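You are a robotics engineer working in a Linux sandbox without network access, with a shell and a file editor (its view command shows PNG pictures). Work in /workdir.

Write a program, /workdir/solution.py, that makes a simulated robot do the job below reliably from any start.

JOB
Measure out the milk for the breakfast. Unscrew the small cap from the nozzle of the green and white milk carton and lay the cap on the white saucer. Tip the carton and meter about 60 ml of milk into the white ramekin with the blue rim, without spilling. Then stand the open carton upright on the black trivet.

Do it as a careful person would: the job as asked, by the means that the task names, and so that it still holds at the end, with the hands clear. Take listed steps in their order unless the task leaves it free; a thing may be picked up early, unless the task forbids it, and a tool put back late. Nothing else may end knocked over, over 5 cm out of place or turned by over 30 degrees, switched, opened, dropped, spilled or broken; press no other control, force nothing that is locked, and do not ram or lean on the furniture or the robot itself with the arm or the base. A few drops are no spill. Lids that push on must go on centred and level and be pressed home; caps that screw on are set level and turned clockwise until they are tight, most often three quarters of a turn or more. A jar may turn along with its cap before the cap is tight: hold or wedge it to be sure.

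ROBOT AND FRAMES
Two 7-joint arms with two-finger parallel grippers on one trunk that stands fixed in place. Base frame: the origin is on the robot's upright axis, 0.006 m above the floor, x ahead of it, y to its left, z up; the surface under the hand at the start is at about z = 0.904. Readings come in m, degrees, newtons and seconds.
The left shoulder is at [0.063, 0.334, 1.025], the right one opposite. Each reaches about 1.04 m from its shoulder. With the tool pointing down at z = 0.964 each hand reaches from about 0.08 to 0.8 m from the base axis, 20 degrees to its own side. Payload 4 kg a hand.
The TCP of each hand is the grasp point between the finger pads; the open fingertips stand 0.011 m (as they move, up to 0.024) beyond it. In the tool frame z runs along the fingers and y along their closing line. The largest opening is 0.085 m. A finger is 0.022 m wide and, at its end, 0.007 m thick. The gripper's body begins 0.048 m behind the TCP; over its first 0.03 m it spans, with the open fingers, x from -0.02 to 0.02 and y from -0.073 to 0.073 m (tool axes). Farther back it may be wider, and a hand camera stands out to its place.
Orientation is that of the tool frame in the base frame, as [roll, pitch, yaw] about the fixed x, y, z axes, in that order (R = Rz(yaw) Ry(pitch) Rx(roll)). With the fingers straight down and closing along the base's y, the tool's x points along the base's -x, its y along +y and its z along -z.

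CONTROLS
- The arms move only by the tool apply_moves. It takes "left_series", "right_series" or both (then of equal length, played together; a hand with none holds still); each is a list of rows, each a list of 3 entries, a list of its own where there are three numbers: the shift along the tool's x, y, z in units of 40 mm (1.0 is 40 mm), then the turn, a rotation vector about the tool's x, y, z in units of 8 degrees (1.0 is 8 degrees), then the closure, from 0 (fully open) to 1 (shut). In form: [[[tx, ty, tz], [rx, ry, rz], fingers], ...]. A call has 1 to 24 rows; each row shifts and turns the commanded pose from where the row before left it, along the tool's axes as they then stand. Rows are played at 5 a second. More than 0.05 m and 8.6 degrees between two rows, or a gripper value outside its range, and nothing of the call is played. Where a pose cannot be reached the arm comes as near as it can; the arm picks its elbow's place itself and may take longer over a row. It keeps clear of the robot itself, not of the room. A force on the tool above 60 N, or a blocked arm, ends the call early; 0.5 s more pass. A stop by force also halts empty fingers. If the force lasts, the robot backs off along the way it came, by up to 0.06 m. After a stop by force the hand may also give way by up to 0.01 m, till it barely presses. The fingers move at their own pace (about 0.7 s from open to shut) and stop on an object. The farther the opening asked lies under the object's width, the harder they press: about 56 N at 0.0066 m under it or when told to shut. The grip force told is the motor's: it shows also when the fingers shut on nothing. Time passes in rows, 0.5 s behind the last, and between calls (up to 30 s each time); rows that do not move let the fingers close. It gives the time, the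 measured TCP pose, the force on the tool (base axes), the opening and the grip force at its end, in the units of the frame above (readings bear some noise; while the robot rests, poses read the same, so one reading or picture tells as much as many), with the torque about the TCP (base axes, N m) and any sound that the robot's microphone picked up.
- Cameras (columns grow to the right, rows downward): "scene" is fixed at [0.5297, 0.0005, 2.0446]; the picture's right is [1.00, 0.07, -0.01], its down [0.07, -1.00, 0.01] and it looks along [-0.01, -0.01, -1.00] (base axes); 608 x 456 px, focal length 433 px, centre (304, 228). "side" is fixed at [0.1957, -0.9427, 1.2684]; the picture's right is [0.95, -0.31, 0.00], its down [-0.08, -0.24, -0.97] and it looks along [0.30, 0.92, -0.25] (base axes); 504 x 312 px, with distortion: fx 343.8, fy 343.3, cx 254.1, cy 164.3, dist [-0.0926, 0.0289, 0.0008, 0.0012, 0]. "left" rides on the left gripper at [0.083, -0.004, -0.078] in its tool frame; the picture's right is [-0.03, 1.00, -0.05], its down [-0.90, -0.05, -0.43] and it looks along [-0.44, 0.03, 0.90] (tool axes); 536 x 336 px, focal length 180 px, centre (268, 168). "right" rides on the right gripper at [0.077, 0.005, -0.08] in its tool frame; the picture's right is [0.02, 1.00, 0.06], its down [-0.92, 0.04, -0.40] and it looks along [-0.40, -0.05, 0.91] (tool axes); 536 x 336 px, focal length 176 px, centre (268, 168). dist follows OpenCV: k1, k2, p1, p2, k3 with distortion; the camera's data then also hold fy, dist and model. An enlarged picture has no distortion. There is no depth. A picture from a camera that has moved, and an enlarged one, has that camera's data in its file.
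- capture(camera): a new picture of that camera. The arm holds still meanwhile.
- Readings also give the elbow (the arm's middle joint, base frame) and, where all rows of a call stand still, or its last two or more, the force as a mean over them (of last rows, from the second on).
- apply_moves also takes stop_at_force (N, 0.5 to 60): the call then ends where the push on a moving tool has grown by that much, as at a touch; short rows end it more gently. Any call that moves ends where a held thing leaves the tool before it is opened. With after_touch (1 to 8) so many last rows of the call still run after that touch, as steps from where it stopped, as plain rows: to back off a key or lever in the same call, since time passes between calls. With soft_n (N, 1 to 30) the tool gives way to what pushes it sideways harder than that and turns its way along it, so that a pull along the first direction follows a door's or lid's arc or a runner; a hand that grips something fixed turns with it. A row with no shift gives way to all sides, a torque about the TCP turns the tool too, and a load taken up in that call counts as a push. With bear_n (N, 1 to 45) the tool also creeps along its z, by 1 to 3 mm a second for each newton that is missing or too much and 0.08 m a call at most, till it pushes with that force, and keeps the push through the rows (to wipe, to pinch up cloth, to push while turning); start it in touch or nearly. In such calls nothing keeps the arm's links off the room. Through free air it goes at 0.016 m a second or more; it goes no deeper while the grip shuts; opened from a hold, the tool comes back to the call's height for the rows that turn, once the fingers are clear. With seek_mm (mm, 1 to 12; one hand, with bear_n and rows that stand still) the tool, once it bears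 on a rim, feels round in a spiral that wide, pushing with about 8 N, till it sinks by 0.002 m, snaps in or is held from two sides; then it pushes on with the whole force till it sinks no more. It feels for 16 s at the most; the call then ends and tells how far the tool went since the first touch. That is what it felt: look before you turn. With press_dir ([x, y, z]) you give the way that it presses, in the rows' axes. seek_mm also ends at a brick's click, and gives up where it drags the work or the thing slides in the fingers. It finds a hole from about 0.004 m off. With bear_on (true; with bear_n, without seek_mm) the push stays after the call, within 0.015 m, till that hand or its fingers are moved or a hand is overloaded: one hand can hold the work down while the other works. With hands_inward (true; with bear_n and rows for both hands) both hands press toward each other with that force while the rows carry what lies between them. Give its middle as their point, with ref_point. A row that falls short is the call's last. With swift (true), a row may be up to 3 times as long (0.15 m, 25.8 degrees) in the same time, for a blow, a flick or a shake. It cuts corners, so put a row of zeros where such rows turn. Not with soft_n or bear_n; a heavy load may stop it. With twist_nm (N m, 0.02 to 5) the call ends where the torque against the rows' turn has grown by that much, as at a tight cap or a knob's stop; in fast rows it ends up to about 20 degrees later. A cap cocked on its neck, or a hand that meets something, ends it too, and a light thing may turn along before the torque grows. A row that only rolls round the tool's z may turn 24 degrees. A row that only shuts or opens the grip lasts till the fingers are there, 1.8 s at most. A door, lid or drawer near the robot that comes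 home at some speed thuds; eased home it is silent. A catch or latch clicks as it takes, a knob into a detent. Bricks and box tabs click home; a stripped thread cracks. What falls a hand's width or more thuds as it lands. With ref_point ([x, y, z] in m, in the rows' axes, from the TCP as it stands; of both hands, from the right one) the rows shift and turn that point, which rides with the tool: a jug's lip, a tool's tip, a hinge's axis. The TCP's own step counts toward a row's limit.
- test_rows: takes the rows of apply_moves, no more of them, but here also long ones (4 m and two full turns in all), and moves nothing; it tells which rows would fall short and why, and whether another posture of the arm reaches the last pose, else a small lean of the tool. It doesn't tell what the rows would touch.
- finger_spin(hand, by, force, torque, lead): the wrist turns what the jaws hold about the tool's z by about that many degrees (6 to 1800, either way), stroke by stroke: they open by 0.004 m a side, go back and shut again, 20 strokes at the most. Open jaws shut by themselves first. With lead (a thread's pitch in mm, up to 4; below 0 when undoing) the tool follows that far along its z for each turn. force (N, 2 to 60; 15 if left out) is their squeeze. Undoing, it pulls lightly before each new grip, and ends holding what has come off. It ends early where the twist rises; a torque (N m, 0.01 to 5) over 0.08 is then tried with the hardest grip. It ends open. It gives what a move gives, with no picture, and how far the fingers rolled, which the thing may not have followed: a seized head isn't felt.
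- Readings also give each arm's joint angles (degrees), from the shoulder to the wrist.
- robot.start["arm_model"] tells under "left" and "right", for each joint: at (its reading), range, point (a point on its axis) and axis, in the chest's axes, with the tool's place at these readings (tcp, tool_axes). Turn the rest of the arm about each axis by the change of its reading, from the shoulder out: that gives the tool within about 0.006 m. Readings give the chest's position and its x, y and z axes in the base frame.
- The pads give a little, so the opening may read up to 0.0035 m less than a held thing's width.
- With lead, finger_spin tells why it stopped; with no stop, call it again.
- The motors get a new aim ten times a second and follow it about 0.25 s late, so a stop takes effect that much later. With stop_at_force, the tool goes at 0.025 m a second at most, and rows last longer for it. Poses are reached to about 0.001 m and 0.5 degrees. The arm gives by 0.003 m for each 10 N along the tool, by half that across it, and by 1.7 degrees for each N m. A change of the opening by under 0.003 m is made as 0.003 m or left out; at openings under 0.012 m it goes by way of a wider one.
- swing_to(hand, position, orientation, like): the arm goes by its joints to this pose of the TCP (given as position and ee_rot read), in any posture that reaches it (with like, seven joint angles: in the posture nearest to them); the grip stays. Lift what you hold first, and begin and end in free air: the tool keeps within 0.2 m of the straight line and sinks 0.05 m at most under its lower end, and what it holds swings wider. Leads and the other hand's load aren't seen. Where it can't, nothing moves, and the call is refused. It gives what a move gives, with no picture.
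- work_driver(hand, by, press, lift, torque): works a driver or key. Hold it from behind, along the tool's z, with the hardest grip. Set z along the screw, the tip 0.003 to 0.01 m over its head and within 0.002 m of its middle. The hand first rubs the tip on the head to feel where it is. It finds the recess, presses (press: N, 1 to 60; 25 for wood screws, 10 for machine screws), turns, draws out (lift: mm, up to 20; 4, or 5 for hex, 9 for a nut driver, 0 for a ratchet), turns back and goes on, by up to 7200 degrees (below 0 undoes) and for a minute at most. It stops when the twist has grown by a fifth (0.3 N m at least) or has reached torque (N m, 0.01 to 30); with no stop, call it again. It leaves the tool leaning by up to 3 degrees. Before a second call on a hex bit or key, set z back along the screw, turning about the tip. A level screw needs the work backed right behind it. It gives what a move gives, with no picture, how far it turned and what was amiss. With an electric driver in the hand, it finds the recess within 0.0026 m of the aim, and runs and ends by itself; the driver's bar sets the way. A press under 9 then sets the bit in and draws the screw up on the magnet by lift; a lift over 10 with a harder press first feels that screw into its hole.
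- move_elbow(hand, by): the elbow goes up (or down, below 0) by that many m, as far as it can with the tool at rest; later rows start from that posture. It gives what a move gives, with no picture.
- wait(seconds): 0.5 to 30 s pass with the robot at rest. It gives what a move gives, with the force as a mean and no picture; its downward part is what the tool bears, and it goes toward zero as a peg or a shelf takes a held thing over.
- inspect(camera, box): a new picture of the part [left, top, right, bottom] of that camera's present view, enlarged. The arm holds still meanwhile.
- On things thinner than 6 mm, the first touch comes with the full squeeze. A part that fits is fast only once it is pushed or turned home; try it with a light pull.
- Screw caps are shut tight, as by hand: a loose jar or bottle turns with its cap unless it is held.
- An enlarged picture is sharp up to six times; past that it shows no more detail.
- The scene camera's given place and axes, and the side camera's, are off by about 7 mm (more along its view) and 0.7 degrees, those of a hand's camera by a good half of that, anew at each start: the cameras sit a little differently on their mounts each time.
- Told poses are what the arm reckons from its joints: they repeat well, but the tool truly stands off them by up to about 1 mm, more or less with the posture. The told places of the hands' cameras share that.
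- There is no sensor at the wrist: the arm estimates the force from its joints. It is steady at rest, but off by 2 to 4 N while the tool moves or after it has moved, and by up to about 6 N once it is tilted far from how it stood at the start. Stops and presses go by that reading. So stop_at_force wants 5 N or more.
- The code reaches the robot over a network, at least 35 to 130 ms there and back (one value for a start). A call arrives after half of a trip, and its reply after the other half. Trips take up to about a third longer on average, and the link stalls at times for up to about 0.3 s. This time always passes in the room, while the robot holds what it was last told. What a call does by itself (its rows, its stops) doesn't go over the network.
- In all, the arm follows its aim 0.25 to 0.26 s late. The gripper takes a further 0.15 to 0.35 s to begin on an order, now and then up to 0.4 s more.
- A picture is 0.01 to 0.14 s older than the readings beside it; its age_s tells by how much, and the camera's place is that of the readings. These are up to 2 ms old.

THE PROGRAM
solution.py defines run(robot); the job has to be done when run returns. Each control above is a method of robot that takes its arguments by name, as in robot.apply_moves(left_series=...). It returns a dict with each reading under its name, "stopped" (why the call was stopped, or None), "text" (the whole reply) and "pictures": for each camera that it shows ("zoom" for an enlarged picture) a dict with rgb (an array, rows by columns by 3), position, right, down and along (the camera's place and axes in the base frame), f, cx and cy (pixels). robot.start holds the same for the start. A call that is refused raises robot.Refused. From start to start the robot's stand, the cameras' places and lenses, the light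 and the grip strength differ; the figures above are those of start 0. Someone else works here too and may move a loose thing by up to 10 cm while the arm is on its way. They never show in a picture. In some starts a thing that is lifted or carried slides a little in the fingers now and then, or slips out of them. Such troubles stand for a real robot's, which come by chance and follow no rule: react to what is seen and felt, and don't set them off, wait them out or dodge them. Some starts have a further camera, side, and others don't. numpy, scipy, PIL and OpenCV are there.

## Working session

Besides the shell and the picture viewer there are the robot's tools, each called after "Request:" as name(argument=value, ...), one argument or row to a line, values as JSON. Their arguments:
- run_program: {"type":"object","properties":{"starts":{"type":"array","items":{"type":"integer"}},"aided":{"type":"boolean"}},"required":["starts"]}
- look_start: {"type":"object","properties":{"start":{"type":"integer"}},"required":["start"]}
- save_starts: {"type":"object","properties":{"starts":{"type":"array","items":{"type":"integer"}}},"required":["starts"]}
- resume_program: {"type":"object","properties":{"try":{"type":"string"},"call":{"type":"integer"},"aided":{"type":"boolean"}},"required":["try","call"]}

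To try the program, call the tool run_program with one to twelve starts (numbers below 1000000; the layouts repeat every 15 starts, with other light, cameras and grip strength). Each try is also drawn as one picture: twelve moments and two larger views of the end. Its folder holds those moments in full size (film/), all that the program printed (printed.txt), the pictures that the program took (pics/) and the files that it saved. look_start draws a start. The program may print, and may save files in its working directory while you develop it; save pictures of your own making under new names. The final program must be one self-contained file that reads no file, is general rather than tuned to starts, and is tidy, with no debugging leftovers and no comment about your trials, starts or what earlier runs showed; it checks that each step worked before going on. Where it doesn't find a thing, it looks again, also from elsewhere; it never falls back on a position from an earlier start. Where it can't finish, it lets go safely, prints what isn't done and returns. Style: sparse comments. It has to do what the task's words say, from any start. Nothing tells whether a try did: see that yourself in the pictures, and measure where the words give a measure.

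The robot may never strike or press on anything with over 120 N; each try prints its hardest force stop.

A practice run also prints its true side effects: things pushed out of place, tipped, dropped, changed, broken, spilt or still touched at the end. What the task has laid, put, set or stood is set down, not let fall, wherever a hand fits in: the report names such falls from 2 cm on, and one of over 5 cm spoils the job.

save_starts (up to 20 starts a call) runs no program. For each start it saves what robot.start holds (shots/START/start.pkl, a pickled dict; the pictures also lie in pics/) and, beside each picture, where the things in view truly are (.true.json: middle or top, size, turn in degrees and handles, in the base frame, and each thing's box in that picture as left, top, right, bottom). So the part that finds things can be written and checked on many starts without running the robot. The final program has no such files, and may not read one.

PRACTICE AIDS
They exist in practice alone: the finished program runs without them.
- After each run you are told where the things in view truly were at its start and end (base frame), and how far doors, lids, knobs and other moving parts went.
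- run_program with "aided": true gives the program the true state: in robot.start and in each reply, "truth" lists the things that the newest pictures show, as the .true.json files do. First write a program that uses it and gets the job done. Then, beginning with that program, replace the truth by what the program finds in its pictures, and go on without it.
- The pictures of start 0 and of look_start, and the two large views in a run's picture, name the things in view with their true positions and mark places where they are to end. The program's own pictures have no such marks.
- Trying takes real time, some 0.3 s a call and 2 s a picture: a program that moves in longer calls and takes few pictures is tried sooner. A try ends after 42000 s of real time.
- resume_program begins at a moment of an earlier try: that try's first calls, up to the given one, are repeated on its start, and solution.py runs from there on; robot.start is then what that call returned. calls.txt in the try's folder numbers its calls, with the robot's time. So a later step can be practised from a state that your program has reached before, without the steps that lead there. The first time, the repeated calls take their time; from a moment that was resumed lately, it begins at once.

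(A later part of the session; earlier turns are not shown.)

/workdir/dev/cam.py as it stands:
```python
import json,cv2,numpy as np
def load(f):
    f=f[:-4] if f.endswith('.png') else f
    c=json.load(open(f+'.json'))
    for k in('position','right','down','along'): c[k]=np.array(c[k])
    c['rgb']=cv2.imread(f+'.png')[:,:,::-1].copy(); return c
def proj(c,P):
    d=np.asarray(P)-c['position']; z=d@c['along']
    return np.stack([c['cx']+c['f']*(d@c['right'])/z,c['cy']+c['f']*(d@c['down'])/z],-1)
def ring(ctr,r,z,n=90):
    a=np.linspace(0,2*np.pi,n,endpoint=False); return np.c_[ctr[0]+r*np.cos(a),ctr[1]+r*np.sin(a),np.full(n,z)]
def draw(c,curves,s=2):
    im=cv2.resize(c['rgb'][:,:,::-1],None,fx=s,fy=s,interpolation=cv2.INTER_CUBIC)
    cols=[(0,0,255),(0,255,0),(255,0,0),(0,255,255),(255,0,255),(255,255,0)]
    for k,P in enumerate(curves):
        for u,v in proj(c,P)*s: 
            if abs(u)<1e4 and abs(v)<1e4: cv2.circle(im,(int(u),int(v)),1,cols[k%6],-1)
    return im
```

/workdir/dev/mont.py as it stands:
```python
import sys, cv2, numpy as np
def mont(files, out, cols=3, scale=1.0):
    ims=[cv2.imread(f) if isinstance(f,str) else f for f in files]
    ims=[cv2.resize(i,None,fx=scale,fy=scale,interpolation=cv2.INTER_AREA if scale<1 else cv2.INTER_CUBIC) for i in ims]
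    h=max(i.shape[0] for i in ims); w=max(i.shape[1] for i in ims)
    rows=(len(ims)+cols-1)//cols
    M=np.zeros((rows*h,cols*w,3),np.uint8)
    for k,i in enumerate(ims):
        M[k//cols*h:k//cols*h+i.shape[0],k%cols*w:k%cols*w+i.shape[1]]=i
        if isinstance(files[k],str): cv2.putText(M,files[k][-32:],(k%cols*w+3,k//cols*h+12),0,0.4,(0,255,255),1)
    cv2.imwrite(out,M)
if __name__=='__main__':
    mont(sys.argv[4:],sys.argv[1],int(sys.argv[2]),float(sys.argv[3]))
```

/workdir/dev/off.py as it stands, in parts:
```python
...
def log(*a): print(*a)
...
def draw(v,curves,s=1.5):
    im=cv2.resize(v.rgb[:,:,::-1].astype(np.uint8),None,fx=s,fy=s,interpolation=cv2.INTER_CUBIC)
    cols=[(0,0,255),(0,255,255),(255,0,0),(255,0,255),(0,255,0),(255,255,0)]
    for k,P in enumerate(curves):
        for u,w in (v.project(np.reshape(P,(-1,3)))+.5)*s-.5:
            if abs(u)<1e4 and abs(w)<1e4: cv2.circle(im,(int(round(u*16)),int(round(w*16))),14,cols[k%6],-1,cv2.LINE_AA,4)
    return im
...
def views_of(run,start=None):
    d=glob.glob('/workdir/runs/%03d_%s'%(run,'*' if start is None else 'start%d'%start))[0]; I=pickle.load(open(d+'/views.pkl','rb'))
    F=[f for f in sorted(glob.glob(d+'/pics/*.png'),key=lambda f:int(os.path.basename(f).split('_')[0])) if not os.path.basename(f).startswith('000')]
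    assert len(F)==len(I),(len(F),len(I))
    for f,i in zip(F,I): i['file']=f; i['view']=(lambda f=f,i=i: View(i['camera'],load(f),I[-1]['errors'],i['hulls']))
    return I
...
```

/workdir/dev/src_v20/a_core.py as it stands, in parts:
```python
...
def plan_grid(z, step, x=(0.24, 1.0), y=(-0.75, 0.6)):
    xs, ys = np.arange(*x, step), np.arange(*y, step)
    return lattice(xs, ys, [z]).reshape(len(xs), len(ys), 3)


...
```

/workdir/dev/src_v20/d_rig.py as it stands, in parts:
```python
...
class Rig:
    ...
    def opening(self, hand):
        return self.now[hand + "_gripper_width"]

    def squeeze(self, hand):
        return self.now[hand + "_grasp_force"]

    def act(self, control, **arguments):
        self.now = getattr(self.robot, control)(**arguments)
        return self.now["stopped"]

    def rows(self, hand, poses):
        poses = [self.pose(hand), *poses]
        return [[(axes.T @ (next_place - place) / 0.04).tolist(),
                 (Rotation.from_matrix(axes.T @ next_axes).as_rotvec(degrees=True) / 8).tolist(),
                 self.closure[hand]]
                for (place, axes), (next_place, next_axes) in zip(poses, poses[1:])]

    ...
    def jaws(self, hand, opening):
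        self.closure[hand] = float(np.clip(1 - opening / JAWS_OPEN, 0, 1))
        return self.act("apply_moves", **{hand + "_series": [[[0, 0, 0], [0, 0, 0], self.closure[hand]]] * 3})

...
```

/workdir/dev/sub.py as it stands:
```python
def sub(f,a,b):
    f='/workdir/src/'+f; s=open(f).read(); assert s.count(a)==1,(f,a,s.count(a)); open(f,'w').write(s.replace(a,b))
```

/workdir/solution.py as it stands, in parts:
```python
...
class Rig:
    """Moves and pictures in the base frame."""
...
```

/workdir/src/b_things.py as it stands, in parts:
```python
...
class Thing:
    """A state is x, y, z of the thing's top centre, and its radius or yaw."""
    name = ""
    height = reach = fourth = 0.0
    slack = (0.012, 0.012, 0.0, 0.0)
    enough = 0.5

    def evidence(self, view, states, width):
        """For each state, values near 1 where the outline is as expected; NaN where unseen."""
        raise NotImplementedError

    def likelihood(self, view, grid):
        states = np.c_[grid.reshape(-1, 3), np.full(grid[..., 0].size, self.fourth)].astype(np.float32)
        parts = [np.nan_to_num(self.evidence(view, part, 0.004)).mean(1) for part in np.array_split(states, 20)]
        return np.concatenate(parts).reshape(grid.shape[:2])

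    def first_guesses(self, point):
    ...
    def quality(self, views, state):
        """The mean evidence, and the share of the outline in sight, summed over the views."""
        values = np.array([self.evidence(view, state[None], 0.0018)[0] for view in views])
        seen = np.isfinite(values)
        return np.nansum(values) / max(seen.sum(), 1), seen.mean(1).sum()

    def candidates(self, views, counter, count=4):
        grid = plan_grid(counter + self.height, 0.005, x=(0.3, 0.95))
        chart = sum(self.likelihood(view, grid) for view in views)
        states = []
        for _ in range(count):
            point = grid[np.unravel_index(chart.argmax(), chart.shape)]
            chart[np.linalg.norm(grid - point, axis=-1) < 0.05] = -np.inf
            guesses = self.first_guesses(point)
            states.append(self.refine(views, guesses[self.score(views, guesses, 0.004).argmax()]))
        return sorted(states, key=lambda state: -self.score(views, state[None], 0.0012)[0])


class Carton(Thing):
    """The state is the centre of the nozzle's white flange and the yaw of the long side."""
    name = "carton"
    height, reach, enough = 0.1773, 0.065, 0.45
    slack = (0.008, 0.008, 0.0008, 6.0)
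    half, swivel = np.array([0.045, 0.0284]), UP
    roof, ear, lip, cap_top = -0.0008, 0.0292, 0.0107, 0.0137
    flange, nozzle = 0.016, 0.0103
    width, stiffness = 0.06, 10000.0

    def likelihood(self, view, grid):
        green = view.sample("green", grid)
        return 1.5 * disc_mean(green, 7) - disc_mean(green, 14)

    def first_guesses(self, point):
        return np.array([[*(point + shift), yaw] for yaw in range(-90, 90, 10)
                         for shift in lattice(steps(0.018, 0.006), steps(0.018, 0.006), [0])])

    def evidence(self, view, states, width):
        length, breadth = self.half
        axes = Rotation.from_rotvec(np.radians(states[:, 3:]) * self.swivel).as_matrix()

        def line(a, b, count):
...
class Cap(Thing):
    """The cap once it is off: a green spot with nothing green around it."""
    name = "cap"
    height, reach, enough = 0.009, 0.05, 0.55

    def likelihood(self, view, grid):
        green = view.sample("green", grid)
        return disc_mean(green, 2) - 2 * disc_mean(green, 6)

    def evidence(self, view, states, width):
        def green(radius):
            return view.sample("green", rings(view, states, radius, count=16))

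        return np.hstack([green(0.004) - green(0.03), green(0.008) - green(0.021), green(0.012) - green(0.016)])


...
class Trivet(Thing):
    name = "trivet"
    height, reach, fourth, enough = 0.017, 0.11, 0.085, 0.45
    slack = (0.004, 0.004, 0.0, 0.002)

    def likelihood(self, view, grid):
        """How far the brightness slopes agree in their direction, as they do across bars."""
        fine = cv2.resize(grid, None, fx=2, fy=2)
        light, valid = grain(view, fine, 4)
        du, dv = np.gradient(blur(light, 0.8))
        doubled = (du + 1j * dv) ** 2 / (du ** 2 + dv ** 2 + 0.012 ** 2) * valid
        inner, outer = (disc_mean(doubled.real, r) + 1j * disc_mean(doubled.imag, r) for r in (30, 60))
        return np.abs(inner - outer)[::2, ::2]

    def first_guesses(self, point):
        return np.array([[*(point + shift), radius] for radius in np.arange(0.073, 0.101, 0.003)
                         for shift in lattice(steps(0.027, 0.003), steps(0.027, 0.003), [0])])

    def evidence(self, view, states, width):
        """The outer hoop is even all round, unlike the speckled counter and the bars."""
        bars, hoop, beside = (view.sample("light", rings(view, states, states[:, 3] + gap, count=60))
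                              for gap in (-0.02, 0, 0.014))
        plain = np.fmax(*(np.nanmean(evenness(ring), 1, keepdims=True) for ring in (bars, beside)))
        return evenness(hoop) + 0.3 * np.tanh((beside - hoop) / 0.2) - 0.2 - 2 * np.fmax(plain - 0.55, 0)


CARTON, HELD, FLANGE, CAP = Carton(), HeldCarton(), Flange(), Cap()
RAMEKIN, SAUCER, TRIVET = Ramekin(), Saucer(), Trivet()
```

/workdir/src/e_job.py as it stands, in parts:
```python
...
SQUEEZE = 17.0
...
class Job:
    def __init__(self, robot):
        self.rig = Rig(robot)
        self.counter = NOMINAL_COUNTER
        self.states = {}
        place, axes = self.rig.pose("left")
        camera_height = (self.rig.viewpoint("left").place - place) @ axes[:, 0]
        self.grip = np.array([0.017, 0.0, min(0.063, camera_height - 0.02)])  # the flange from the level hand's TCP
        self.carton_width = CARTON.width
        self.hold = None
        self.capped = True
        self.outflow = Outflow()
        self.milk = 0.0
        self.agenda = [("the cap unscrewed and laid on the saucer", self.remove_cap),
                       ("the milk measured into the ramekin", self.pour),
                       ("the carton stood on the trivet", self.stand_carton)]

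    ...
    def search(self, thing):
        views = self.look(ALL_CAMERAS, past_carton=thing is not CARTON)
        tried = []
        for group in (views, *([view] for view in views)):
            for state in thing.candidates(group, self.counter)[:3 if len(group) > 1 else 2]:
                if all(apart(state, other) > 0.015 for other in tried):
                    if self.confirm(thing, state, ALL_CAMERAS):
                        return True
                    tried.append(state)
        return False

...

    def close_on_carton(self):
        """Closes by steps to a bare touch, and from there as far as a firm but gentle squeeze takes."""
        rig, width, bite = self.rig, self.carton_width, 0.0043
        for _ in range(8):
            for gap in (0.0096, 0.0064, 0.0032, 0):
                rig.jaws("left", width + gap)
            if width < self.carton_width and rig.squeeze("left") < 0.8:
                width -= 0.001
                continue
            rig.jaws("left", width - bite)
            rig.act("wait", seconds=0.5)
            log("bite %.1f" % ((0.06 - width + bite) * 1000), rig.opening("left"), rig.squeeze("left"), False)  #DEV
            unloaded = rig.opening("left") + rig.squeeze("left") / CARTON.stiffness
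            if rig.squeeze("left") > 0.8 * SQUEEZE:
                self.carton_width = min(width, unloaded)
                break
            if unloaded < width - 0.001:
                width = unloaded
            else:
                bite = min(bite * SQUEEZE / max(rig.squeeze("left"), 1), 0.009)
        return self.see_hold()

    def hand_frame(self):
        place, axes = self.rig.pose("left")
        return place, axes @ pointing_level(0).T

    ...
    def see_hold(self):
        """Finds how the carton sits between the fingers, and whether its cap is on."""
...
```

Request:
run_program(
  starts=[36,21],
  aided=true,
)

```text
start 36: the program ran to its end; ended at 187 s after 132 calls; force stops 0; side effects: milk is still touched; picture: runs/024_start36/film.png
truly, at the start (base frame, m): shelf stable milk carton middle [0.535, -0.166, 1.002], turned 5.0 degrees; blue-rimmed ramekin middle [0.586, 0.25, 0.94], turned 42.0 degrees; trivet middle [0.716, -0.057, 0.917], turned 23.0 degrees; lid middle [0.535, -0.166, 1.094], turned 5.0 degrees; sifter lid middle [0.33, 0.226, 0.958], turned -18.0 degrees; cinnamon shaker middle [0.33, 0.226, 0.932], turned -18.0 degrees; breakfast bowl middle [0.36, -0.007, 0.942], turned 5.0 degrees; half-cup measure middle [0.462, 0.199, 0.925], turned -139.0 degrees; quarter-cup measure middle [0.477, 0.076, 0.92], turned 149.0 degrees; small plastic cup middle [0.542, 0.149, 0.927], turned -37.0 degrees; eggshell middle [0.37, 0.308, 0.922], turned -38.0 degrees; spoon middle [0.388, -0.136, 0.917], turned 23.0 degrees; glass measuring jug middle [0.284, 0.401, 0.956], turned -16.0 degrees; saucer middle [0.481, -0.327, 0.918], turned 10.0 degrees; eggshell middle [0.503, 0.353, 0.93], turned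 3.0 degrees; dish soap pump middle [0.658, -0.414, 1.067], slid to -0.0 (shut 0.0, open 0.013)
truly, at the end (base frame, m): shelf stable milk carton middle [0.54, -0.167, 1.002], turned 5.0 degrees; blue-rimmed ramekin middle [0.586, 0.25, 0.94], turned 42.0 degrees; trivet middle [0.716, -0.057, 0.917], turned 23.0 degrees; lid middle [0.54, -0.167, 1.094], turned 5.0 degrees; spoon middle [0.388, -0.136, 0.917], turned 23.0 degrees; saucer middle [0.481, -0.327, 0.918], turned 10.0 degrees; breakfast bowl middle [0.36, -0.007, 0.942], turned 5.0 degrees; quarter-cup measure middle [0.477, 0.076, 0.92], turned 149.0 degrees; dish soap pump middle [0.658, -0.414, 1.067], slid to -0.0 (shut 0.0, open 0.013); dish soap middle [0.651, -0.421, 0.977], turned -135.0 degrees; small plastic cup middle [0.542, 0.149, 0.927], turned -37.0 degrees; cane syrup bottle flip lid middle [0.887, -0.242, 1.071], turned to -0.0 degrees (shut 0.0, open 150.0); cane syrup bottle middle [0.887, -0.243, 0.988], turned -179.0 degrees; half-cup measure middle [0.462, 0.199, 0.925], turned -139.0 degrees; sifter lid middle [0.33, 0.226, 0.958], turned -18.0 degrees; cinnamon shaker middle [0.33, 0.226, 0.932], turned -18.0 degrees
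truly, parts that move: dish soap pump slides from 0 (shut) to 13 (open) mm: -0 at the start, -0 to -0 on the way, -0 at the end; cane syrup bottle flip lid turns from 0 (shut) to 150 (open) degrees: -0 at the start, -0 to -0 on the way, -0 at the end
62.3:62.4/0(1.1s) 56.0:57.6/21(1.6s) 56.0:57.6/22(1.2s)
62.3:62.4/0(1.2s) 56.0:56.9/0(2.2s) 56.0:56.9/2!(0.6s)
59.1:58.8/0(1.4s) 52.8:55.2/21(2.1s) 52.8:55.2/22(1.2s)
59.1:59.5/0(1.4s) 52.8:54.8/22(2.1s) 52.8:54.8/22(1.1s)
59.1:59.5/0(1.4s) 52.8:55.2/18(1.7s) 52.8:55.2/18(1.2s)
59.1:60.0/0(1.6s) 52.8:54.8/22(1.5s) 52.8:54.8/22(1.2s)
59.1:59.5/0(1.4s) 52.8:54.8/22(1.5s) 52.8:54.8/23(1.2s)
59.1:59.5/0(1.5s) 52.8:54.8/22(1.6s) 52.8:54.8/22(1.2s)
59.1:59.5/0(1.6s) 52.8:55.2/19(1.6s) 52.8:55.2/18(1.2s)
59.1:60.0/0(1.6s) 52.8:54.8/22(1.6s) 52.8:54.8/22(1.1s)
59.1:59.5/0(1.4s) 52.8:54.8/22(1.7s) 52.8:54.8/23(1.2s)
59.1:59.5/0(1.5s) 52.8:55.2/18(1.6s) 52.8:55.2/19(1.2s)
59.1:60.0/0(1.6s) 52.8:54.8/22(2.1s) 52.8:54.8/22(1.2s)
59.1:59.5/0(1.4s) 52.8:54.8/23(2.1s) 52.8:54.8/23(1.2s)
59.1:59.5/0(1.6s) 52.8:55.2/18(1.8s) 52.8:55.2/19(1.1s)
59.1:60.0/0(1.6s) 52.8:54.8/22(1.5s) 52.8:54.8/22(1.2s)
59.1:59.5/0(1.4s) 52.8:55.2/19(1.3s) 52.8:55.2/18(1.2s)
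59.1:60.0/0(1.3s) 52.8:54.8/22(2.1s) 52.8:54.8/22(1.2s)
59.1:59.5/0(1.6s) 52.8:55.2/18(1.6s) 52.8:55.2/19(1.1s)
59.1:60.0/0(1.4s) 52.8:54.8/22(2.1s) 52.8:54.8/22(1.1s)
59.1:59.5/0(1.6s) 52.8:55.2/18(1.5s) 52.8:55.2/18(1.2s)
59.1:60.0/0(1.6s) 52.8:55.2/22(1.3s) 52.8:55.2/22(1.2s)
59.1:59.5/0(1.3s) 52.8:55.2/19(1.8s) 52.8:55.2/19(1.2s)
59.1:60.0/0(1.5s) 52.8:54.8/21(1.6s) 52.8:54.8/22(1.2s)
real 239 s, 28 pictures

start 21: the program ran to its end; ended at 107 s after 64 calls; force stops 0; side effects: milk broken; milk is still touched; picture: runs/024_start21/film.png
truly, at the start (base frame, m): shelf stable milk carton middle [0.536, -0.166, 1.002], turned 5.0 degrees; blue-rimmed ramekin middle [0.586, 0.25, 0.94], turned 42.0 degrees; trivet middle [0.716, -0.057, 0.917], turned 23.0 degrees; lid middle [0.536, -0.166, 1.094], turned 5.0 degrees; sifter lid middle [0.33, 0.226, 0.958], turned -18.0 degrees; breakfast bowl middle [0.36, -0.006, 0.942], turned 5.0 degrees; spoon middle [0.388, -0.136, 0.917], turned 23.0 degrees; cinnamon shaker middle [0.33, 0.226, 0.932], turned -18.0 degrees; quarter-cup measure middle [0.477, 0.077, 0.92], turned 149.0 degrees; half-cup measure middle [0.462, 0.199, 0.925], turned -139.0 degrees; small plastic cup middle [0.542, 0.149, 0.927], turned -37.0 degrees; eggshell middle [0.37, 0.308, 0.922], turned -38.0 degrees; saucer middle [0.481, -0.327, 0.918], turned 10.0 degrees; glass measuring jug middle [0.284, 0.401, 0.956], turned -16.0 degrees; eggshell middle [0.503, 0.354, 0.93], turned 3.0 degrees; dish soap pump middle [0.658, -0.414, 1.067], slid to -0.0 (shut 0.0, open 0.013)
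truly, at the end (base frame, m): shelf stable milk carton middle [0.537, -0.166, 1.002], turned 4.0 degrees; blue-rimmed ramekin middle [0.586, 0.25, 0.94], turned 42.0 degrees; trivet middle [0.716, -0.057, 0.917], turned 23.0 degrees; lid middle [0.537, -0.167, 1.094], turned 4.0 degrees; spoon middle [0.388, -0.136, 0.917], turned 23.0 degrees; saucer middle [0.481, -0.327, 0.918], turned 10.0 degrees; breakfast bowl middle [0.36, -0.006, 0.942], turned 5.0 degrees; quarter-cup measure middle [0.477, 0.077, 0.92], turned 149.0 degrees; dish soap pump middle [0.658, -0.414, 1.067], slid to -0.0 (shut 0.0, open 0.013); dish soap middle [0.651, -0.421, 0.977], turned -135.0 degrees; small plastic cup middle [0.542, 0.149, 0.927], turned -37.0 degrees; cane syrup bottle flip lid middle [0.887, -0.242, 1.071], turned to -0.0 degrees (shut 0.0, open 150.0); cane syrup bottle middle [0.887, -0.242, 0.988], turned -179.0 degrees; half-cup measure middle [0.462, 0.199, 0.925], turned -139.0 degrees; sifter lid middle [0.33, 0.226, 0.958], turned -18.0 degrees; cinnamon shaker middle [0.33, 0.226, 0.932], turned -18.0 degrees
truly, parts that move: dish soap pump slides from 0 (shut) to 13 (open) mm: -0 at the start, -0 to -0 on the way, -0 at the end; cane syrup bottle flip lid turns from 0 (shut) to 150 (open) degrees: -0 at the start, -0 to -0 on the way, -0 at the end
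62.3:62.5/0(1.2s) 56.0:58.1/23(1.5s) 56.0:58.1/23(1.2s)
62.3:62.9/0(1.6s) 56.0:56.2/21!(2.2s) 56.0:57.3/9(1.2s)
60.3:60.3/0(1.2s) 54.0:56.2/24(1.6s) 54.0:56.2/23(1.2s)
60.3:60.7/0(1.6s) 54.0:56.2/21(1.8s) 54.0:56.2/21(1.2s)
60.3:60.7/0(1.6s) 54.0:55.9/26(1.6s) 54.0:55.9/25(1.2s)
60.3:60.7/0(1.3s) 54.0:55.9/26(1.6s) 54.0:55.9/25(1.2s)
60.3:60.7/0(1.4s) 54.0:55.1/5! CRACK(2.3s) 54.0:55.1/5(1.1s)
real 128 s, 28 pictures
```

```bash
cd /workdir && cat > dev/x_crush3.py <<'E'


def run(robot):
    rig = Rig(robot) if "arm_model" in robot.start else None
    now = [robot.start]; rng = np.random.default_rng()
    def J(o, move=(0, 0, 0)):
        r = robot.apply_moves(left_series=[[list(move), [0, 0, 0], 1 - o / 85]] + [[[0, 0, 0], [0, 0, 0], 1 - o / 85]] * 2); now[0] = r
        return "%.1f:%.1f/%.0f%s%s" % (o, r["left_gripper_width"] * 1000, r["left_grasp_force"], "!" if r["stopped"] else "", " CRACK" if "crack" in r["text"] else "")
    J(69 + rng.uniform(0, 1), rng.uniform(-0.02, 0.02, 3)); J(65.7)
    print(J(62.3), J(55.8), J(55.8))
E
cat src/[a-y]_*.py dev/x_crush3.py | grep -v '#DEV' > solution.py; grep -n "near_carton" runs/024_start36/log.txt | tail -1 | cut -c1-60;  grep -n "near_carton" runs/024_start21/log.txt | tail -1 | cut -c1-60; sed -n 34,39p runs/024_start36/calls.txt | cut -c1-100
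```

```text
23:#36 near_carton l t45.0 (2s) [ 0.5179 -0.1683  1.0321] F 
23:#36 near_carton l t66.2 (2s) [ 0.5175 -0.1673  1.0279] F 
34 43.0 s inspect
35 45.0 s apply_moves
36 46.8 s apply_moves
37 47.9 s apply_moves
38 49.5 s apply_moves
39 50.7 s apply_moves
```

Request:
resume_program(
  try="024_start36",
  call=35,
)

```text
start 36: the program ran to its end; ended at 54 s after 5 calls; force stops 0; side effects: milk is still touched; picture: runs/025_start36/film.png
truly, at the start (base frame, m): shelf stable milk carton middle [0.535, -0.166, 1.002], turned 5.0 degrees; blue-rimmed ramekin middle [0.586, 0.25, 0.94], turned 42.0 degrees; trivet middle [0.716, -0.057, 0.917], turned 23.0 degrees; lid middle [0.535, -0.166, 1.094], turned 5.0 degrees; sifter lid middle [0.33, 0.226, 0.958], turned -18.0 degrees; cinnamon shaker middle [0.33, 0.226, 0.932], turned -18.0 degrees; breakfast bowl middle [0.36, -0.007, 0.942], turned 5.0 degrees; half-cup measure middle [0.462, 0.199, 0.925], turned -139.0 degrees; quarter-cup measure middle [0.477, 0.076, 0.92], turned 149.0 degrees; small plastic cup middle [0.542, 0.149, 0.927], turned -37.0 degrees; eggshell middle [0.37, 0.308, 0.922], turned -38.0 degrees; spoon middle [0.388, -0.136, 0.917], turned 23.0 degrees; glass measuring jug middle [0.284, 0.401, 0.956], turned -16.0 degrees; saucer middle [0.481, -0.327, 0.918], turned 10.0 degrees; eggshell middle [0.503, 0.353, 0.93], turned 3.0 degrees; dish soap pump middle [0.658, -0.414, 1.067], slid to -0.0 (shut 0.0, open 0.013)
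truly, at the end (base frame, m): shelf stable milk carton middle [0.536, -0.167, 1.002], turned 5.0 degrees; blue-rimmed ramekin middle [0.586, 0.25, 0.94], turned 42.0 degrees; trivet middle [0.716, -0.057, 0.917], turned 23.0 degrees; lid middle [0.536, -0.167, 1.094], turned 5.0 degrees; spoon middle [0.388, -0.136, 0.917], turned 23.0 degrees; saucer middle [0.481, -0.327, 0.918], turned 10.0 degrees; breakfast bowl middle [0.36, -0.007, 0.942], turned 5.0 degrees; quarter-cup measure middle [0.477, 0.076, 0.92], turned 149.0 degrees; dish soap pump middle [0.658, -0.414, 1.067], slid to -0.0 (shut 0.0, open 0.013); dish soap middle [0.651, -0.421, 0.977], turned -135.0 degrees; small plastic cup middle [0.542, 0.149, 0.927], turned -37.0 degrees; cane syrup bottle flip lid middle [0.887, -0.242, 1.071], turned to -0.0 degrees (shut 0.0, open 150.0); cane syrup bottle middle [0.887, -0.243, 0.988], turned -179.0 degrees; half-cup measure middle [0.462, 0.199, 0.925], turned -139.0 degrees; sifter lid middle [0.33, 0.226, 0.958], turned -18.0 degrees; cinnamon shaker middle [0.33, 0.226, 0.932], turned -18.0 degrees
truly, parts that move: dish soap pump slides from 0 (shut) to 13 (open) mm: -0 at the start, -0 to -0 on the way, -0 at the end; cane syrup bottle flip lid turns from 0 (shut) to 150 (open) degrees: -0 at the start, -0 to -0 on the way, -0 at the end
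62.3:62.4/0 55.8:56.9/13 55.8:56.9/13
```

Request:
resume_program(
  try="024_start21",
  call=35,
)

```text
start 21: the program ran to its end; ended at 71 s after 5 calls; force stops 0; side effects: none; picture: runs/026_start21/film.png
truly, at the start (base frame, m): shelf stable milk carton middle [0.536, -0.166, 1.002], turned 5.0 degrees; blue-rimmed ramekin middle [0.586, 0.25, 0.94], turned 42.0 degrees; trivet middle [0.716, -0.057, 0.917], turned 23.0 degrees; lid middle [0.536, -0.166, 1.094], turned 5.0 degrees; sifter lid middle [0.33, 0.226, 0.958], turned -18.0 degrees; breakfast bowl middle [0.36, -0.006, 0.942], turned 5.0 degrees; spoon middle [0.388, -0.136, 0.917], turned 23.0 degrees; cinnamon shaker middle [0.33, 0.226, 0.932], turned -18.0 degrees; quarter-cup measure middle [0.477, 0.077, 0.92], turned 149.0 degrees; half-cup measure middle [0.462, 0.199, 0.925], turned -139.0 degrees; small plastic cup middle [0.542, 0.149, 0.927], turned -37.0 degrees; eggshell middle [0.37, 0.308, 0.922], turned -38.0 degrees; saucer middle [0.481, -0.327, 0.918], turned 10.0 degrees; glass measuring jug middle [0.284, 0.401, 0.956], turned -16.0 degrees; eggshell middle [0.503, 0.354, 0.93], turned 3.0 degrees; dish soap pump middle [0.658, -0.414, 1.067], slid to -0.0 (shut 0.0, open 0.013)
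truly, at the end (base frame, m): shelf stable milk carton middle [0.536, -0.166, 1.002], turned 5.0 degrees; blue-rimmed ramekin middle [0.586, 0.25, 0.94], turned 42.0 degrees; trivet middle [0.716, -0.057, 0.917], turned 23.0 degrees; lid middle [0.536, -0.166, 1.094], turned 5.0 degrees; spoon middle [0.388, -0.136, 0.917], turned 23.0 degrees; saucer middle [0.481, -0.327, 0.918], turned 10.0 degrees; breakfast bowl middle [0.36, -0.006, 0.942], turned 5.0 degrees; quarter-cup measure middle [0.477, 0.077, 0.92], turned 149.0 degrees; dish soap pump middle [0.658, -0.414, 1.067], slid to -0.0 (shut 0.0, open 0.013); dish soap middle [0.651, -0.421, 0.977], turned -135.0 degrees; small plastic cup middle [0.542, 0.149, 0.927], turned -37.0 degrees; half-cup measure middle [0.462, 0.199, 0.925], turned -139.0 degrees; cane syrup bottle flip lid middle [0.887, -0.242, 1.071], turned to -0.0 degrees (shut 0.0, open 150.0); sifter lid middle [0.33, 0.226, 0.958], turned -18.0 degrees; cane syrup bottle middle [0.887, -0.242, 0.988], turned -179.0 degrees; cinnamon shaker middle [0.33, 0.226, 0.932], turned -18.0 degrees
truly, parts that move: dish soap pump slides from 0 (shut) to 13 (open) mm: -0 at the start, -0 to -0 on the way, -0 at the end; cane syrup bottle flip lid turns from 0 (shut) to 150 (open) degrees: -0 at the start, -0 to -0 on the way, -0 at the end
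62.3:62.2/0 55.8:56.2/0 55.8:56.2/0
```

```bash
cd /workdir && ls runs/022_start36/pics | tail -4; ls runs/022_start36/film | tail; python3 - <<'E'
from PIL import Image
import glob
a=Image.open(sorted(glob.glob('runs/022_start36/pics/*.png'))[-1]); b=Image.open(sorted(glob.glob('runs/022_start6/pics/*.png'))[-1]); c=Image.open('runs/022_start36/film.png')
print(a.size,b.size,c.size)
o=Image.new('RGB',(1400,1100)); o.paste(a.resize((700,int(700*a.height/a.width))),(0,0)); o.paste(b.resize((700,int(700*b.height/b.width))),(700,0))
c=c.crop((0,int(c.height*0.58),c.width,c.height)); o.paste(c.resize((1400,int(1400*c.height/c.width))),(0,550)); o.save('dev/o.png')
E
```

```text
037_zoom.json
037_zoom.png
075_zoom.json
075_zoom.png
02_25s.png
03_28s.png
04_31s.png
05_32s.png
06_46s.png
07_52s.png
08_63s.png
09_69s.png
10_81s.png
11_85s.png
(536, 336) (536, 336) (1280, 1000)
```

View /workdir/dev/o.png

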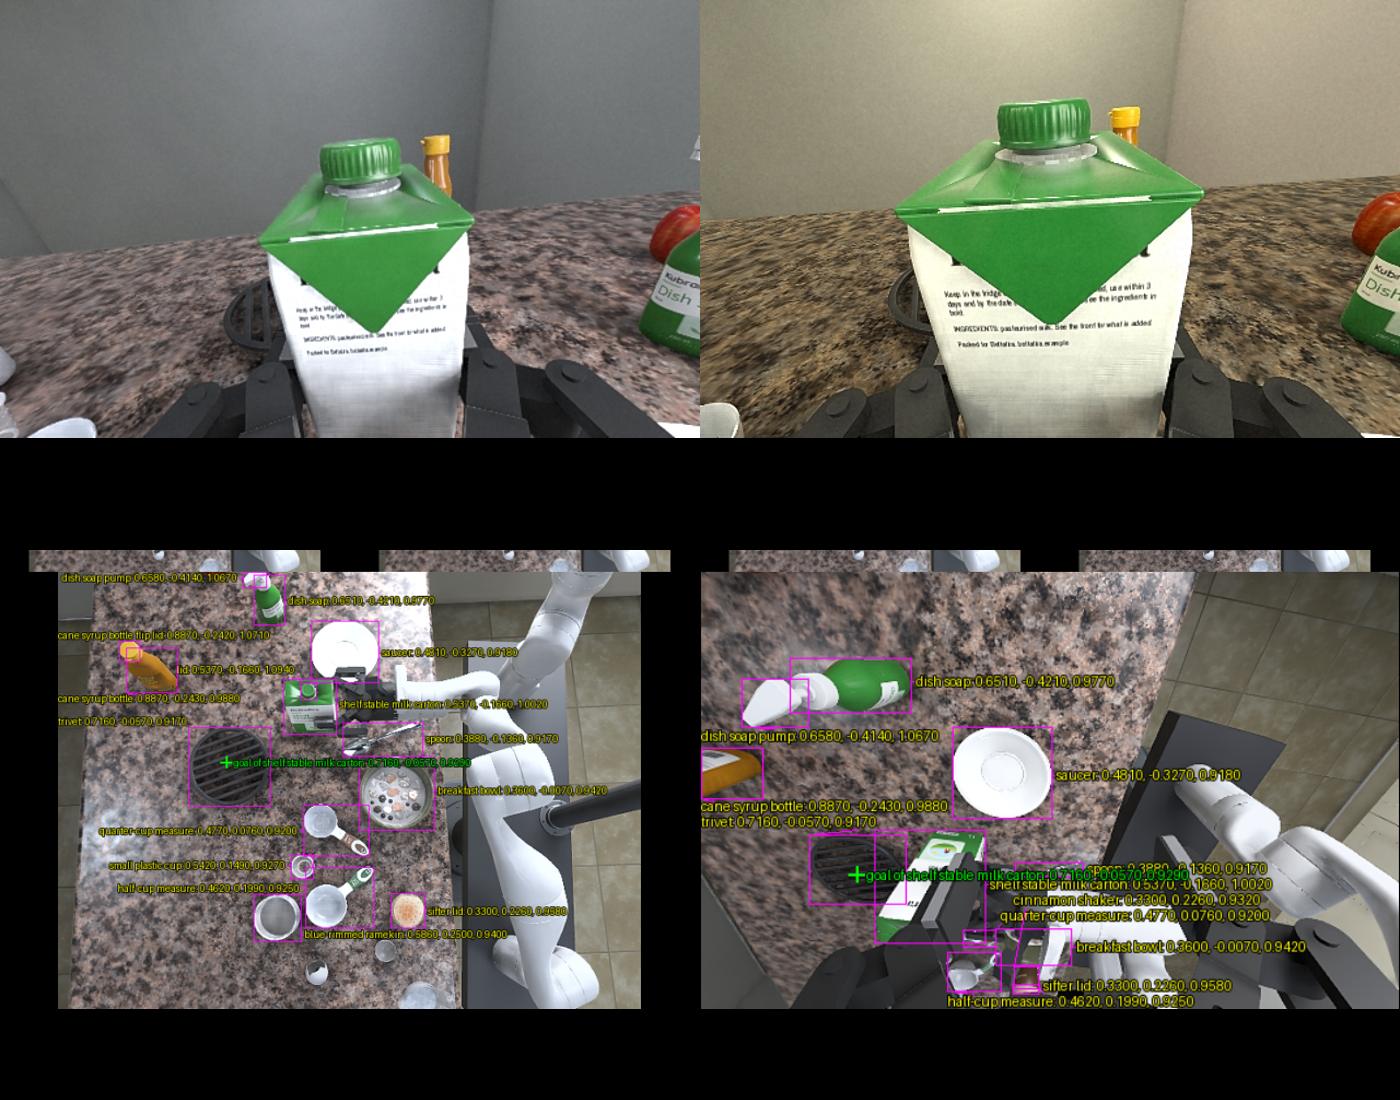

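```bash
cd /workdir && python3 - <<'E'
import glob,re
import numpy as np
for f in sorted(glob.glob('runs/0[12][82]_*/log.txt')):
    if f.startswith('runs/012'): continue
    w=None; rows=[]
    for l in open(f):
        m=re.match(r'#\d+ \w+ l t.*? w (\S+) (\S+)',l)
        if m: w=(float(m[1]),float(m[2]))
        m=re.match(r'hold \[(.*?)\] q (\S+) true \[(.*?)\]',l)
        if m: rows.append([w[0]*1000,w[1],float(m[2]),*((np.array(m[1].split(),float)[:3]-np.array(m[3].split(),float))*1000)])
    if rows: print(f.split('/')[1],np.median(rows[:4],0).round(2))
E
cat dev/off.py; grep -n "half" src/*.py | cut -c1-170
```

```text
018_start15 [58.9  23.65  0.78  1.1  -0.45 -0.9 ]
018_start16 [58.1  25.4   0.74  0.4   0.1  -0.15]
018_start17 [58.4  23.9   0.77  0.95 -1.35 -0.85]
018_start18 [58.3  20.1   0.72  2.05 -1.4  -0.9 ]
018_start19 [59.6  13.6   0.72 -1.05 -0.55  0.4 ]
018_start20 [58.4  24.6   0.75  0.7  -0.3  -1.5 ]
018_start21 [55.1  43.8   0.59  5.4   0.7  -3.4 ]
018_start23 [58.8  23.3   0.64  0.35 -0.15  0.65]
018_start24 [58.8  18.9   0.75  1.7  -0.75 -1.  ]
018_start43 [59.3  17.7   0.78  0.7  -1.4  -1.9 ]
018_start44 [58.8  19.1   0.76 -0.3   0.7   0.9 ]
022_start17 [58.4  27.3   0.77  1.4  -0.2  -0.8 ]
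022_start21 [56.2  24.9   0.75  2.2  -0.5   0.  ]
022_start35 [58.5  30.8   0.81  0.5  -0.5   0.9 ]
022_start36 [49.6  19.6   0.63 19.    0.4  -3.1 ]
022_start51 [58.8  19.3   0.68 -0.3  -0.2   1.4 ]
022_start6 [58.5  22.7   0.71 -0.6   0.5   0.9 ]
022_start66 [58.1  28.3   0.77  1.1   0.3   1.4 ]
import sys,glob,json,time,os,pickle
sys.path.insert(0,'/workdir/dev')
from mont import mont
from cam import load
import kin
for _f in sorted(glob.glob('/workdir/src/[a-y]_*.py')): exec(compile(open(_f).read(),_f,'exec'))
np.set_printoptions(suppress=True,precision=4,linewidth=200); warnings.simplefilter('ignore')
def log(*a): print(*a)
def noerr(): return {c:np.zeros(6) for c in('left','right','scene')}
def draw(v,curves,s=1.5):
    im=cv2.resize(v.rgb[:,:,::-1].astype(np.uint8),None,fx=s,fy=s,interpolation=cv2.INTER_CUBIC)
    cols=[(0,0,255),(0,255,255),(255,0,0),(255,0,255),(0,255,0),(255,255,0)]
    for k,P in enumerate(curves):
        for u,w in (v.project(np.reshape(P,(-1,3)))+.5)*s-.5:
            if abs(u)<1e4 and abs(w)<1e4: cv2.circle(im,(int(round(u*16)),int(round(w*16))),14,cols[k%6],-1,cv2.LINE_AA,4)
    return im
def off(*a): return ''
def views_of(run,start=None):
    d=glob.glob('/workdir/runs/%03d_%s'%(run,'*' if start is None else 'start%d'%start))[0]; I=pickle.load(open(d+'/views.pkl','rb'))
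    F=[f for f in sorted(glob.glob(d+'/pics/*.png'),key=lambda f:int(os.path.basename(f).split('_')[0])) if not os.path.basename(f).startswith('000')]
    assert len(F)==len(I),(len(F),len(I))
    for f,i in zip(F,I): i['file']=f; i['view']=(lambda f=f,i=i: View(i['camera'],load(f),I[-1]['errors'],i['hulls']))
    return I
def watches(run,s):
    out=[]
    for i in views_of(run,s):
        if 'watch_ramekin' not in i['stack']: continue
        p=np.array(i['now']['left_position']); F=Rotation.from_euler('xyz',i['now']['left_ee_rot'],degrees=True).as_matrix()@pointing_level(0).T
        R=F@turn((0,1,0),i['hold'][3]); v=i['view'](); v.hulls=[*v.hulls,p+F@i['hold'][:3]+(CARTON.corners()*(1.05,1.08,1)+0.002*UP)@R.T]
        f=RAMEKIN.refine([v],i['states']['ramekin'],(0.002,0.002,0.001,0)); v.tilt=np.degrees(np.arccos(R[2,2])); v.time=i['now']['time']; out.append((v,f))
    return out
def unwrap(v,f):
    P=rings(v,f[None],f[3]-RAMEKIN.wall,span=130,facing=180,count=260)-np.arange(0,0.056,0.00025)[:,None,None]*UP
    return cv2.remap(v.rgb,v.project(P).astype(np.float32),None,cv2.INTER_LINEAR)[:,:,::-1].astype(np.uint8)
src/b_things.py:79:    half, swivel = np.array([0.045, 0.0284]), UP
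src/b_things.py:93:        length, breadth = self.half
src/b_things.py:112:        return lattice((-1, 1), (-1, 1), (-self.height, self.roof)) * (*self.half, 1)
src/b_things.py:121:        along = Rotation.from_rotvec(np.radians(states[:, 3:]) * self.swivel).apply((self.half[0], 0, 0))
src/c_milk.py:25:        cells = lattice(2 * shares - 1, 2 * shares - 1, -shares) * (*CARTON.half, CARTON.height)
src/d_rig.py:115:            half = self.opening(hand) / 2
src/d_rig.py:119:                parts.append(lattice((-0.012, 0.012), side * (half + np.array([-0.002, 0.016])), (-0.04, 0.024)))
src/d_rig.py:120:                parts.append(lattice((-0.021, 0.021), side * (half + np.array([-0.008, 0.036])), (-0.09, -0.06, -0.022)))
```

```bash
cd /workdir && python3 - <<'E'
import sys,re; sys.path.insert(0,'dev')
from sub import sub
s=open('src/e_job.py').read()
def block(a,b): 
    s=open('src/e_job.py').read(); return s[s.index(a):s.index(b)]
sub('e_job.py',block('    def close_on_carton(self):','    def hand_frame(self):'),'''    def close_on_carton(self):
        """Closes by steps to a bare touch, and from there as far as a firm but gentle squeeze takes."""
        rig, width, bite = self.rig, self.carton_width, self.bite
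        for _ in range(8):
            for gap in (0.0096, 0.0064, 0.0032, 0):
                rig.jaws("left", width + gap)
            if width < self.carton_width and rig.squeeze("left") < 0.8:
                width -= 0.001
                continue
            rig.jaws("left", width - bite)
            rig.act("wait", seconds=0.5)
            log("bite %.1f" % ((0.06 - width + bite) * 1000), rig.opening("left"), rig.squeeze("left"), False)  #DEV
            unloaded = rig.opening("left") + rig.squeeze("left") / CARTON.stiffness
            if rig.squeeze("left") > 0.8 * SQUEEZE:
                self.carton_width, self.bite = min(width, unloaded), bite
                Carton.pinch(rig.opening("left"))
                break
            if unloaded < width - 0.0007:  # the walls have given way
                width, bite = unloaded, 0.0038
            else:
                bite = min(bite * SQUEEZE / max(rig.squeeze("left"), 1), bite + 0.003)
        return self.see_hold()

''')
sub('e_job.py','        self.carton_width = CARTON.width\n','        self.carton_width, self.bite = CARTON.width, 0.0033\n')
sub('b_things.py','''    width, stiffness = 0.06, 10000.0
''','''    width, stiffness = 0.06, 10000.0

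    @classmethod
    def pinch(cls, opening):
        """The carton narrows as a whole between the fingers."""
        cls.half = np.array([cls.half[0], 0.481 * opening])
''')
# neighbourhood search
sub('b_things.py','''    def candidates(self, views, counter, count=4):
        grid = plan_grid(counter + self.height, 0.005, x=(0.3, 0.95))
        chart = sum(self.likelihood(view, grid) for view in views)
''','''    def candidates(self, views, counter, last_state=None, count=4):
        grid = plan_grid(counter + self.height, 0.005, x=(0.3, 0.95))
        chart = sum(self.likelihood(view, grid) for view in views)
        if last_state is not None:
            chart[np.linalg.norm(grid[..., :2] - last_state[:2], axis=-1) > self.strays] = -np.inf
''')
sub('b_things.py','''    enough = 0.5

    def evidence(self, view, states, width):
        """For each''','''    enough, strays = 0.5, 0.2

    def evidence(self, view, states, width):
        """For each''')
sub('b_things.py','    height, reach, enough = 0.009, 0.05, 0.55\n','    height, reach, enough, strays = 0.009, 0.05, 0.55, np.inf\n')
sub('b_things.py','0.017, 0.11, 0.085, 0.45','0.017, 0.11, 0.085, 0.52')
sub('e_job.py','thing.candidates(group, self.counter)[','thing.candidates(group, self.counter, self.states.get(thing))[')
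E
cat > dev/t31.py <<'E'
from off import *
I=views_of(18,18); k=0
S=[i for i in I if i['stack'][2:4].count('search') and not i['zoom'] and i.get('thing')=='trivet' and i['hold'] is not None]
print(len(S),[i['camera'] for i in S])
V=[i['view']() for i in S[:3]]; c=S[0]['counter']; last=S[0]['states']['trivet']; print(last,S[0]['truth']['trivet']['centre'])
for g in (V,*[[v] for v in V]):
    print([v.camera for v in g],[(s[:2].round(3),np.round(TRIVET.quality(g,s),2)) for s in TRIVET.candidates(g,c,last)])
cv2.imwrite('o.png',mont([draw(v,[]) for v in V],3) if 0 else np.hstack([cv2.resize(draw(v,[]),(640,440)) for v in V]))
E
cd dev && python3 t31.py
```

```text
0 []Traceback (most recent call last):
  File "/workdir/dev/t31.py", line 5, in <module>
    V=[i['view']() for i in S[:3]]; c=S[0]['counter']; last=S[0]['states']['trivet']; print(last,S[0]['truth']['trivet']['centre'])
                                      ~^^^
IndexError: list index out of range
```

View /workdir/dev/o.png

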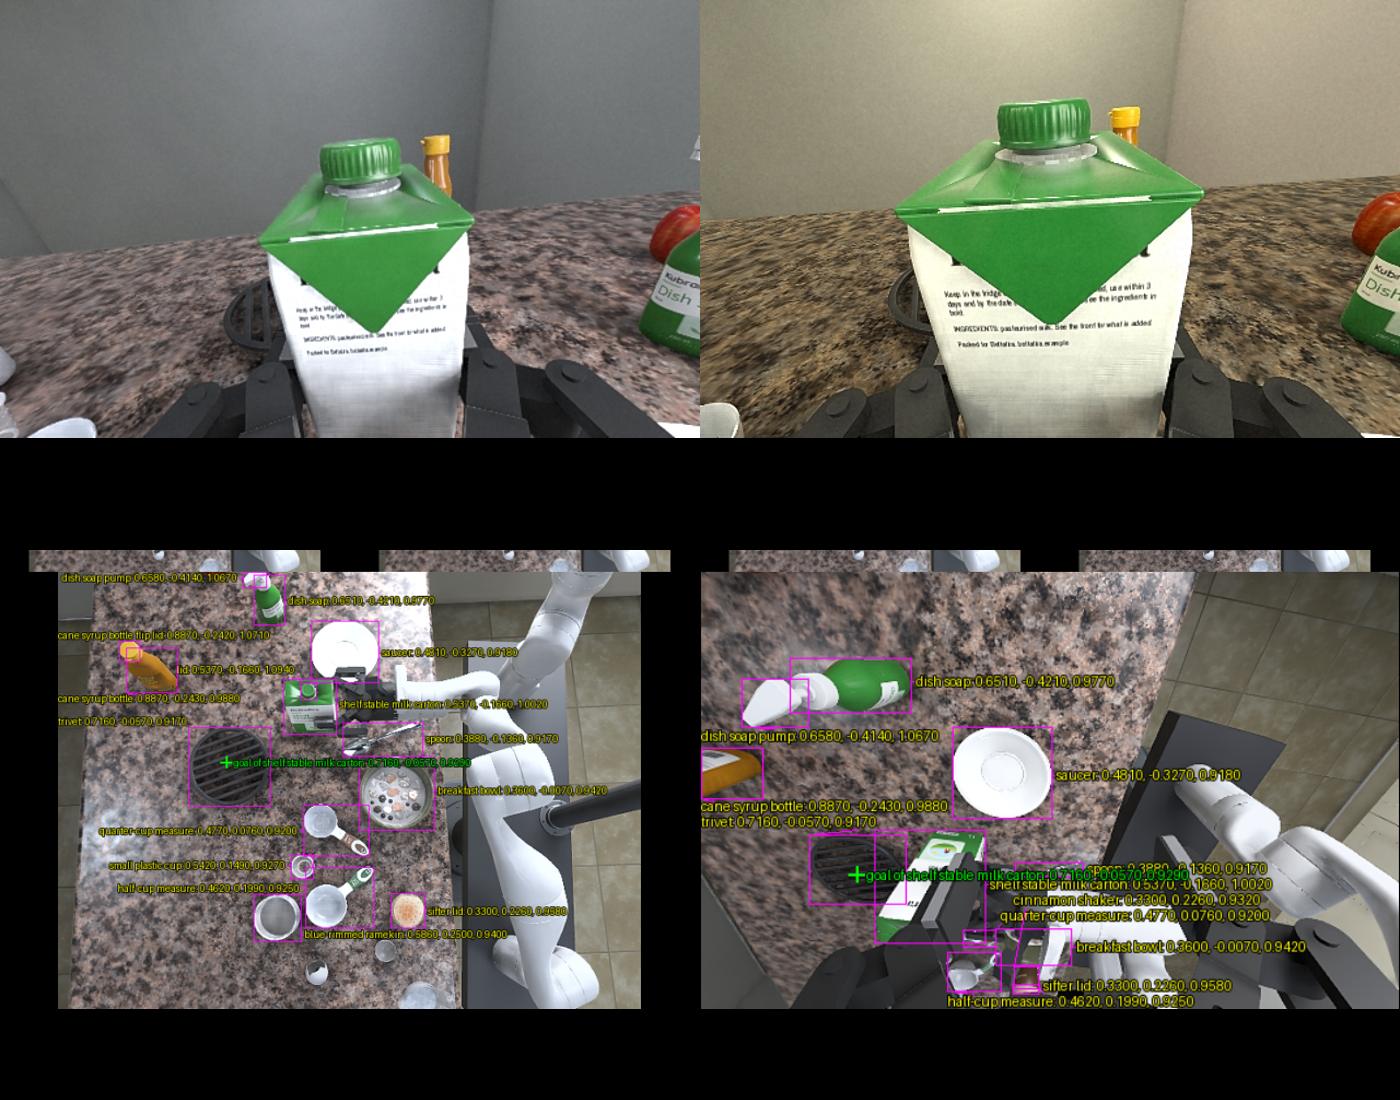

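```bash
cd /workdir/dev && sed -i "s/i\['stack'\]\[2:4\].count('search')/'search' in i['stack']/; /imwrite/d" t31.py && python3 - <<'E'
from off import *
I=views_of(18,18)
print([(k,i['camera'],i['stack'][:4],i.get('thing')) for k,i in enumerate(I) if not i['zoom']][-8:])
E
python3 t31.py
```

```text
[(77, 'left', ['look', 'search', 'locate', 'pour'], 'ramekin'), (78, 'right', ['look', 'search', 'locate', 'pour'], 'ramekin'), (128, 'scene', ['look', 'search', 'locate', 'stayed'], 'trivet'), (129, 'left', ['look', 'search', 'locate', 'stayed'], 'trivet'), (130, 'right', ['look', 'search', 'locate', 'stayed'], 'trivet'), (149, 'scene', ['look', 'search', '<lambda>', '<genexpr>'], 'trivet'), (150, 'left', ['look', 'search', '<lambda>', '<genexpr>'], 'trivet'), (151, 'right', ['look', 'search', '<lambda>', '<genexpr>'], 'trivet')]
6 ['scene', 'left', 'right', 'scene', 'left', 'right']
[ 0.7821 -0.0811  0.9318  0.0863] [0.732, -0.022, 0.925]
['scene', 'left', 'right'] [(array([ 0.886, -0.25 ]), array([0.29, 2.07])), (array([ 0.864, -0.155]), array([0.24, 1.63])), (array([ 0.79 , -0.295]), array([0.15, 2.23])), (array([ 0.793, -0.237]), array([0.17, 1.93]))]
['scene'] [(array([0.914, 0.073]), array([0.33, 1.  ])), (array([ 0.731, -0.021]), array([0.76, 0.37])), (array([ 0.687, -0.138]), array([0.24, 0.97])), (array([ 0.597, -0.176]), array([0.19, 1.  ]))]
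['left'] [(array([ 0.708, -0.274]), array([0.36, 0.5 ])), (array([ 0.757, -0.302]), array([0.38, 0.45])), (array([ 0.823, -0.261]), array([0.36, 0.32])), (array([ 0.734, -0.229]), array([0.34, 0.3 ]))]
['right'] [(array([ 0.856, -0.246]), array([0.38, 1.  ])), (array([ 0.797, -0.27 ]), array([0.29, 0.88])), (array([ 0.824, -0.186]), array([0.3 , 0.67])), (array([ 0.803, -0.237]), array([0.25, 0.73]))]
```

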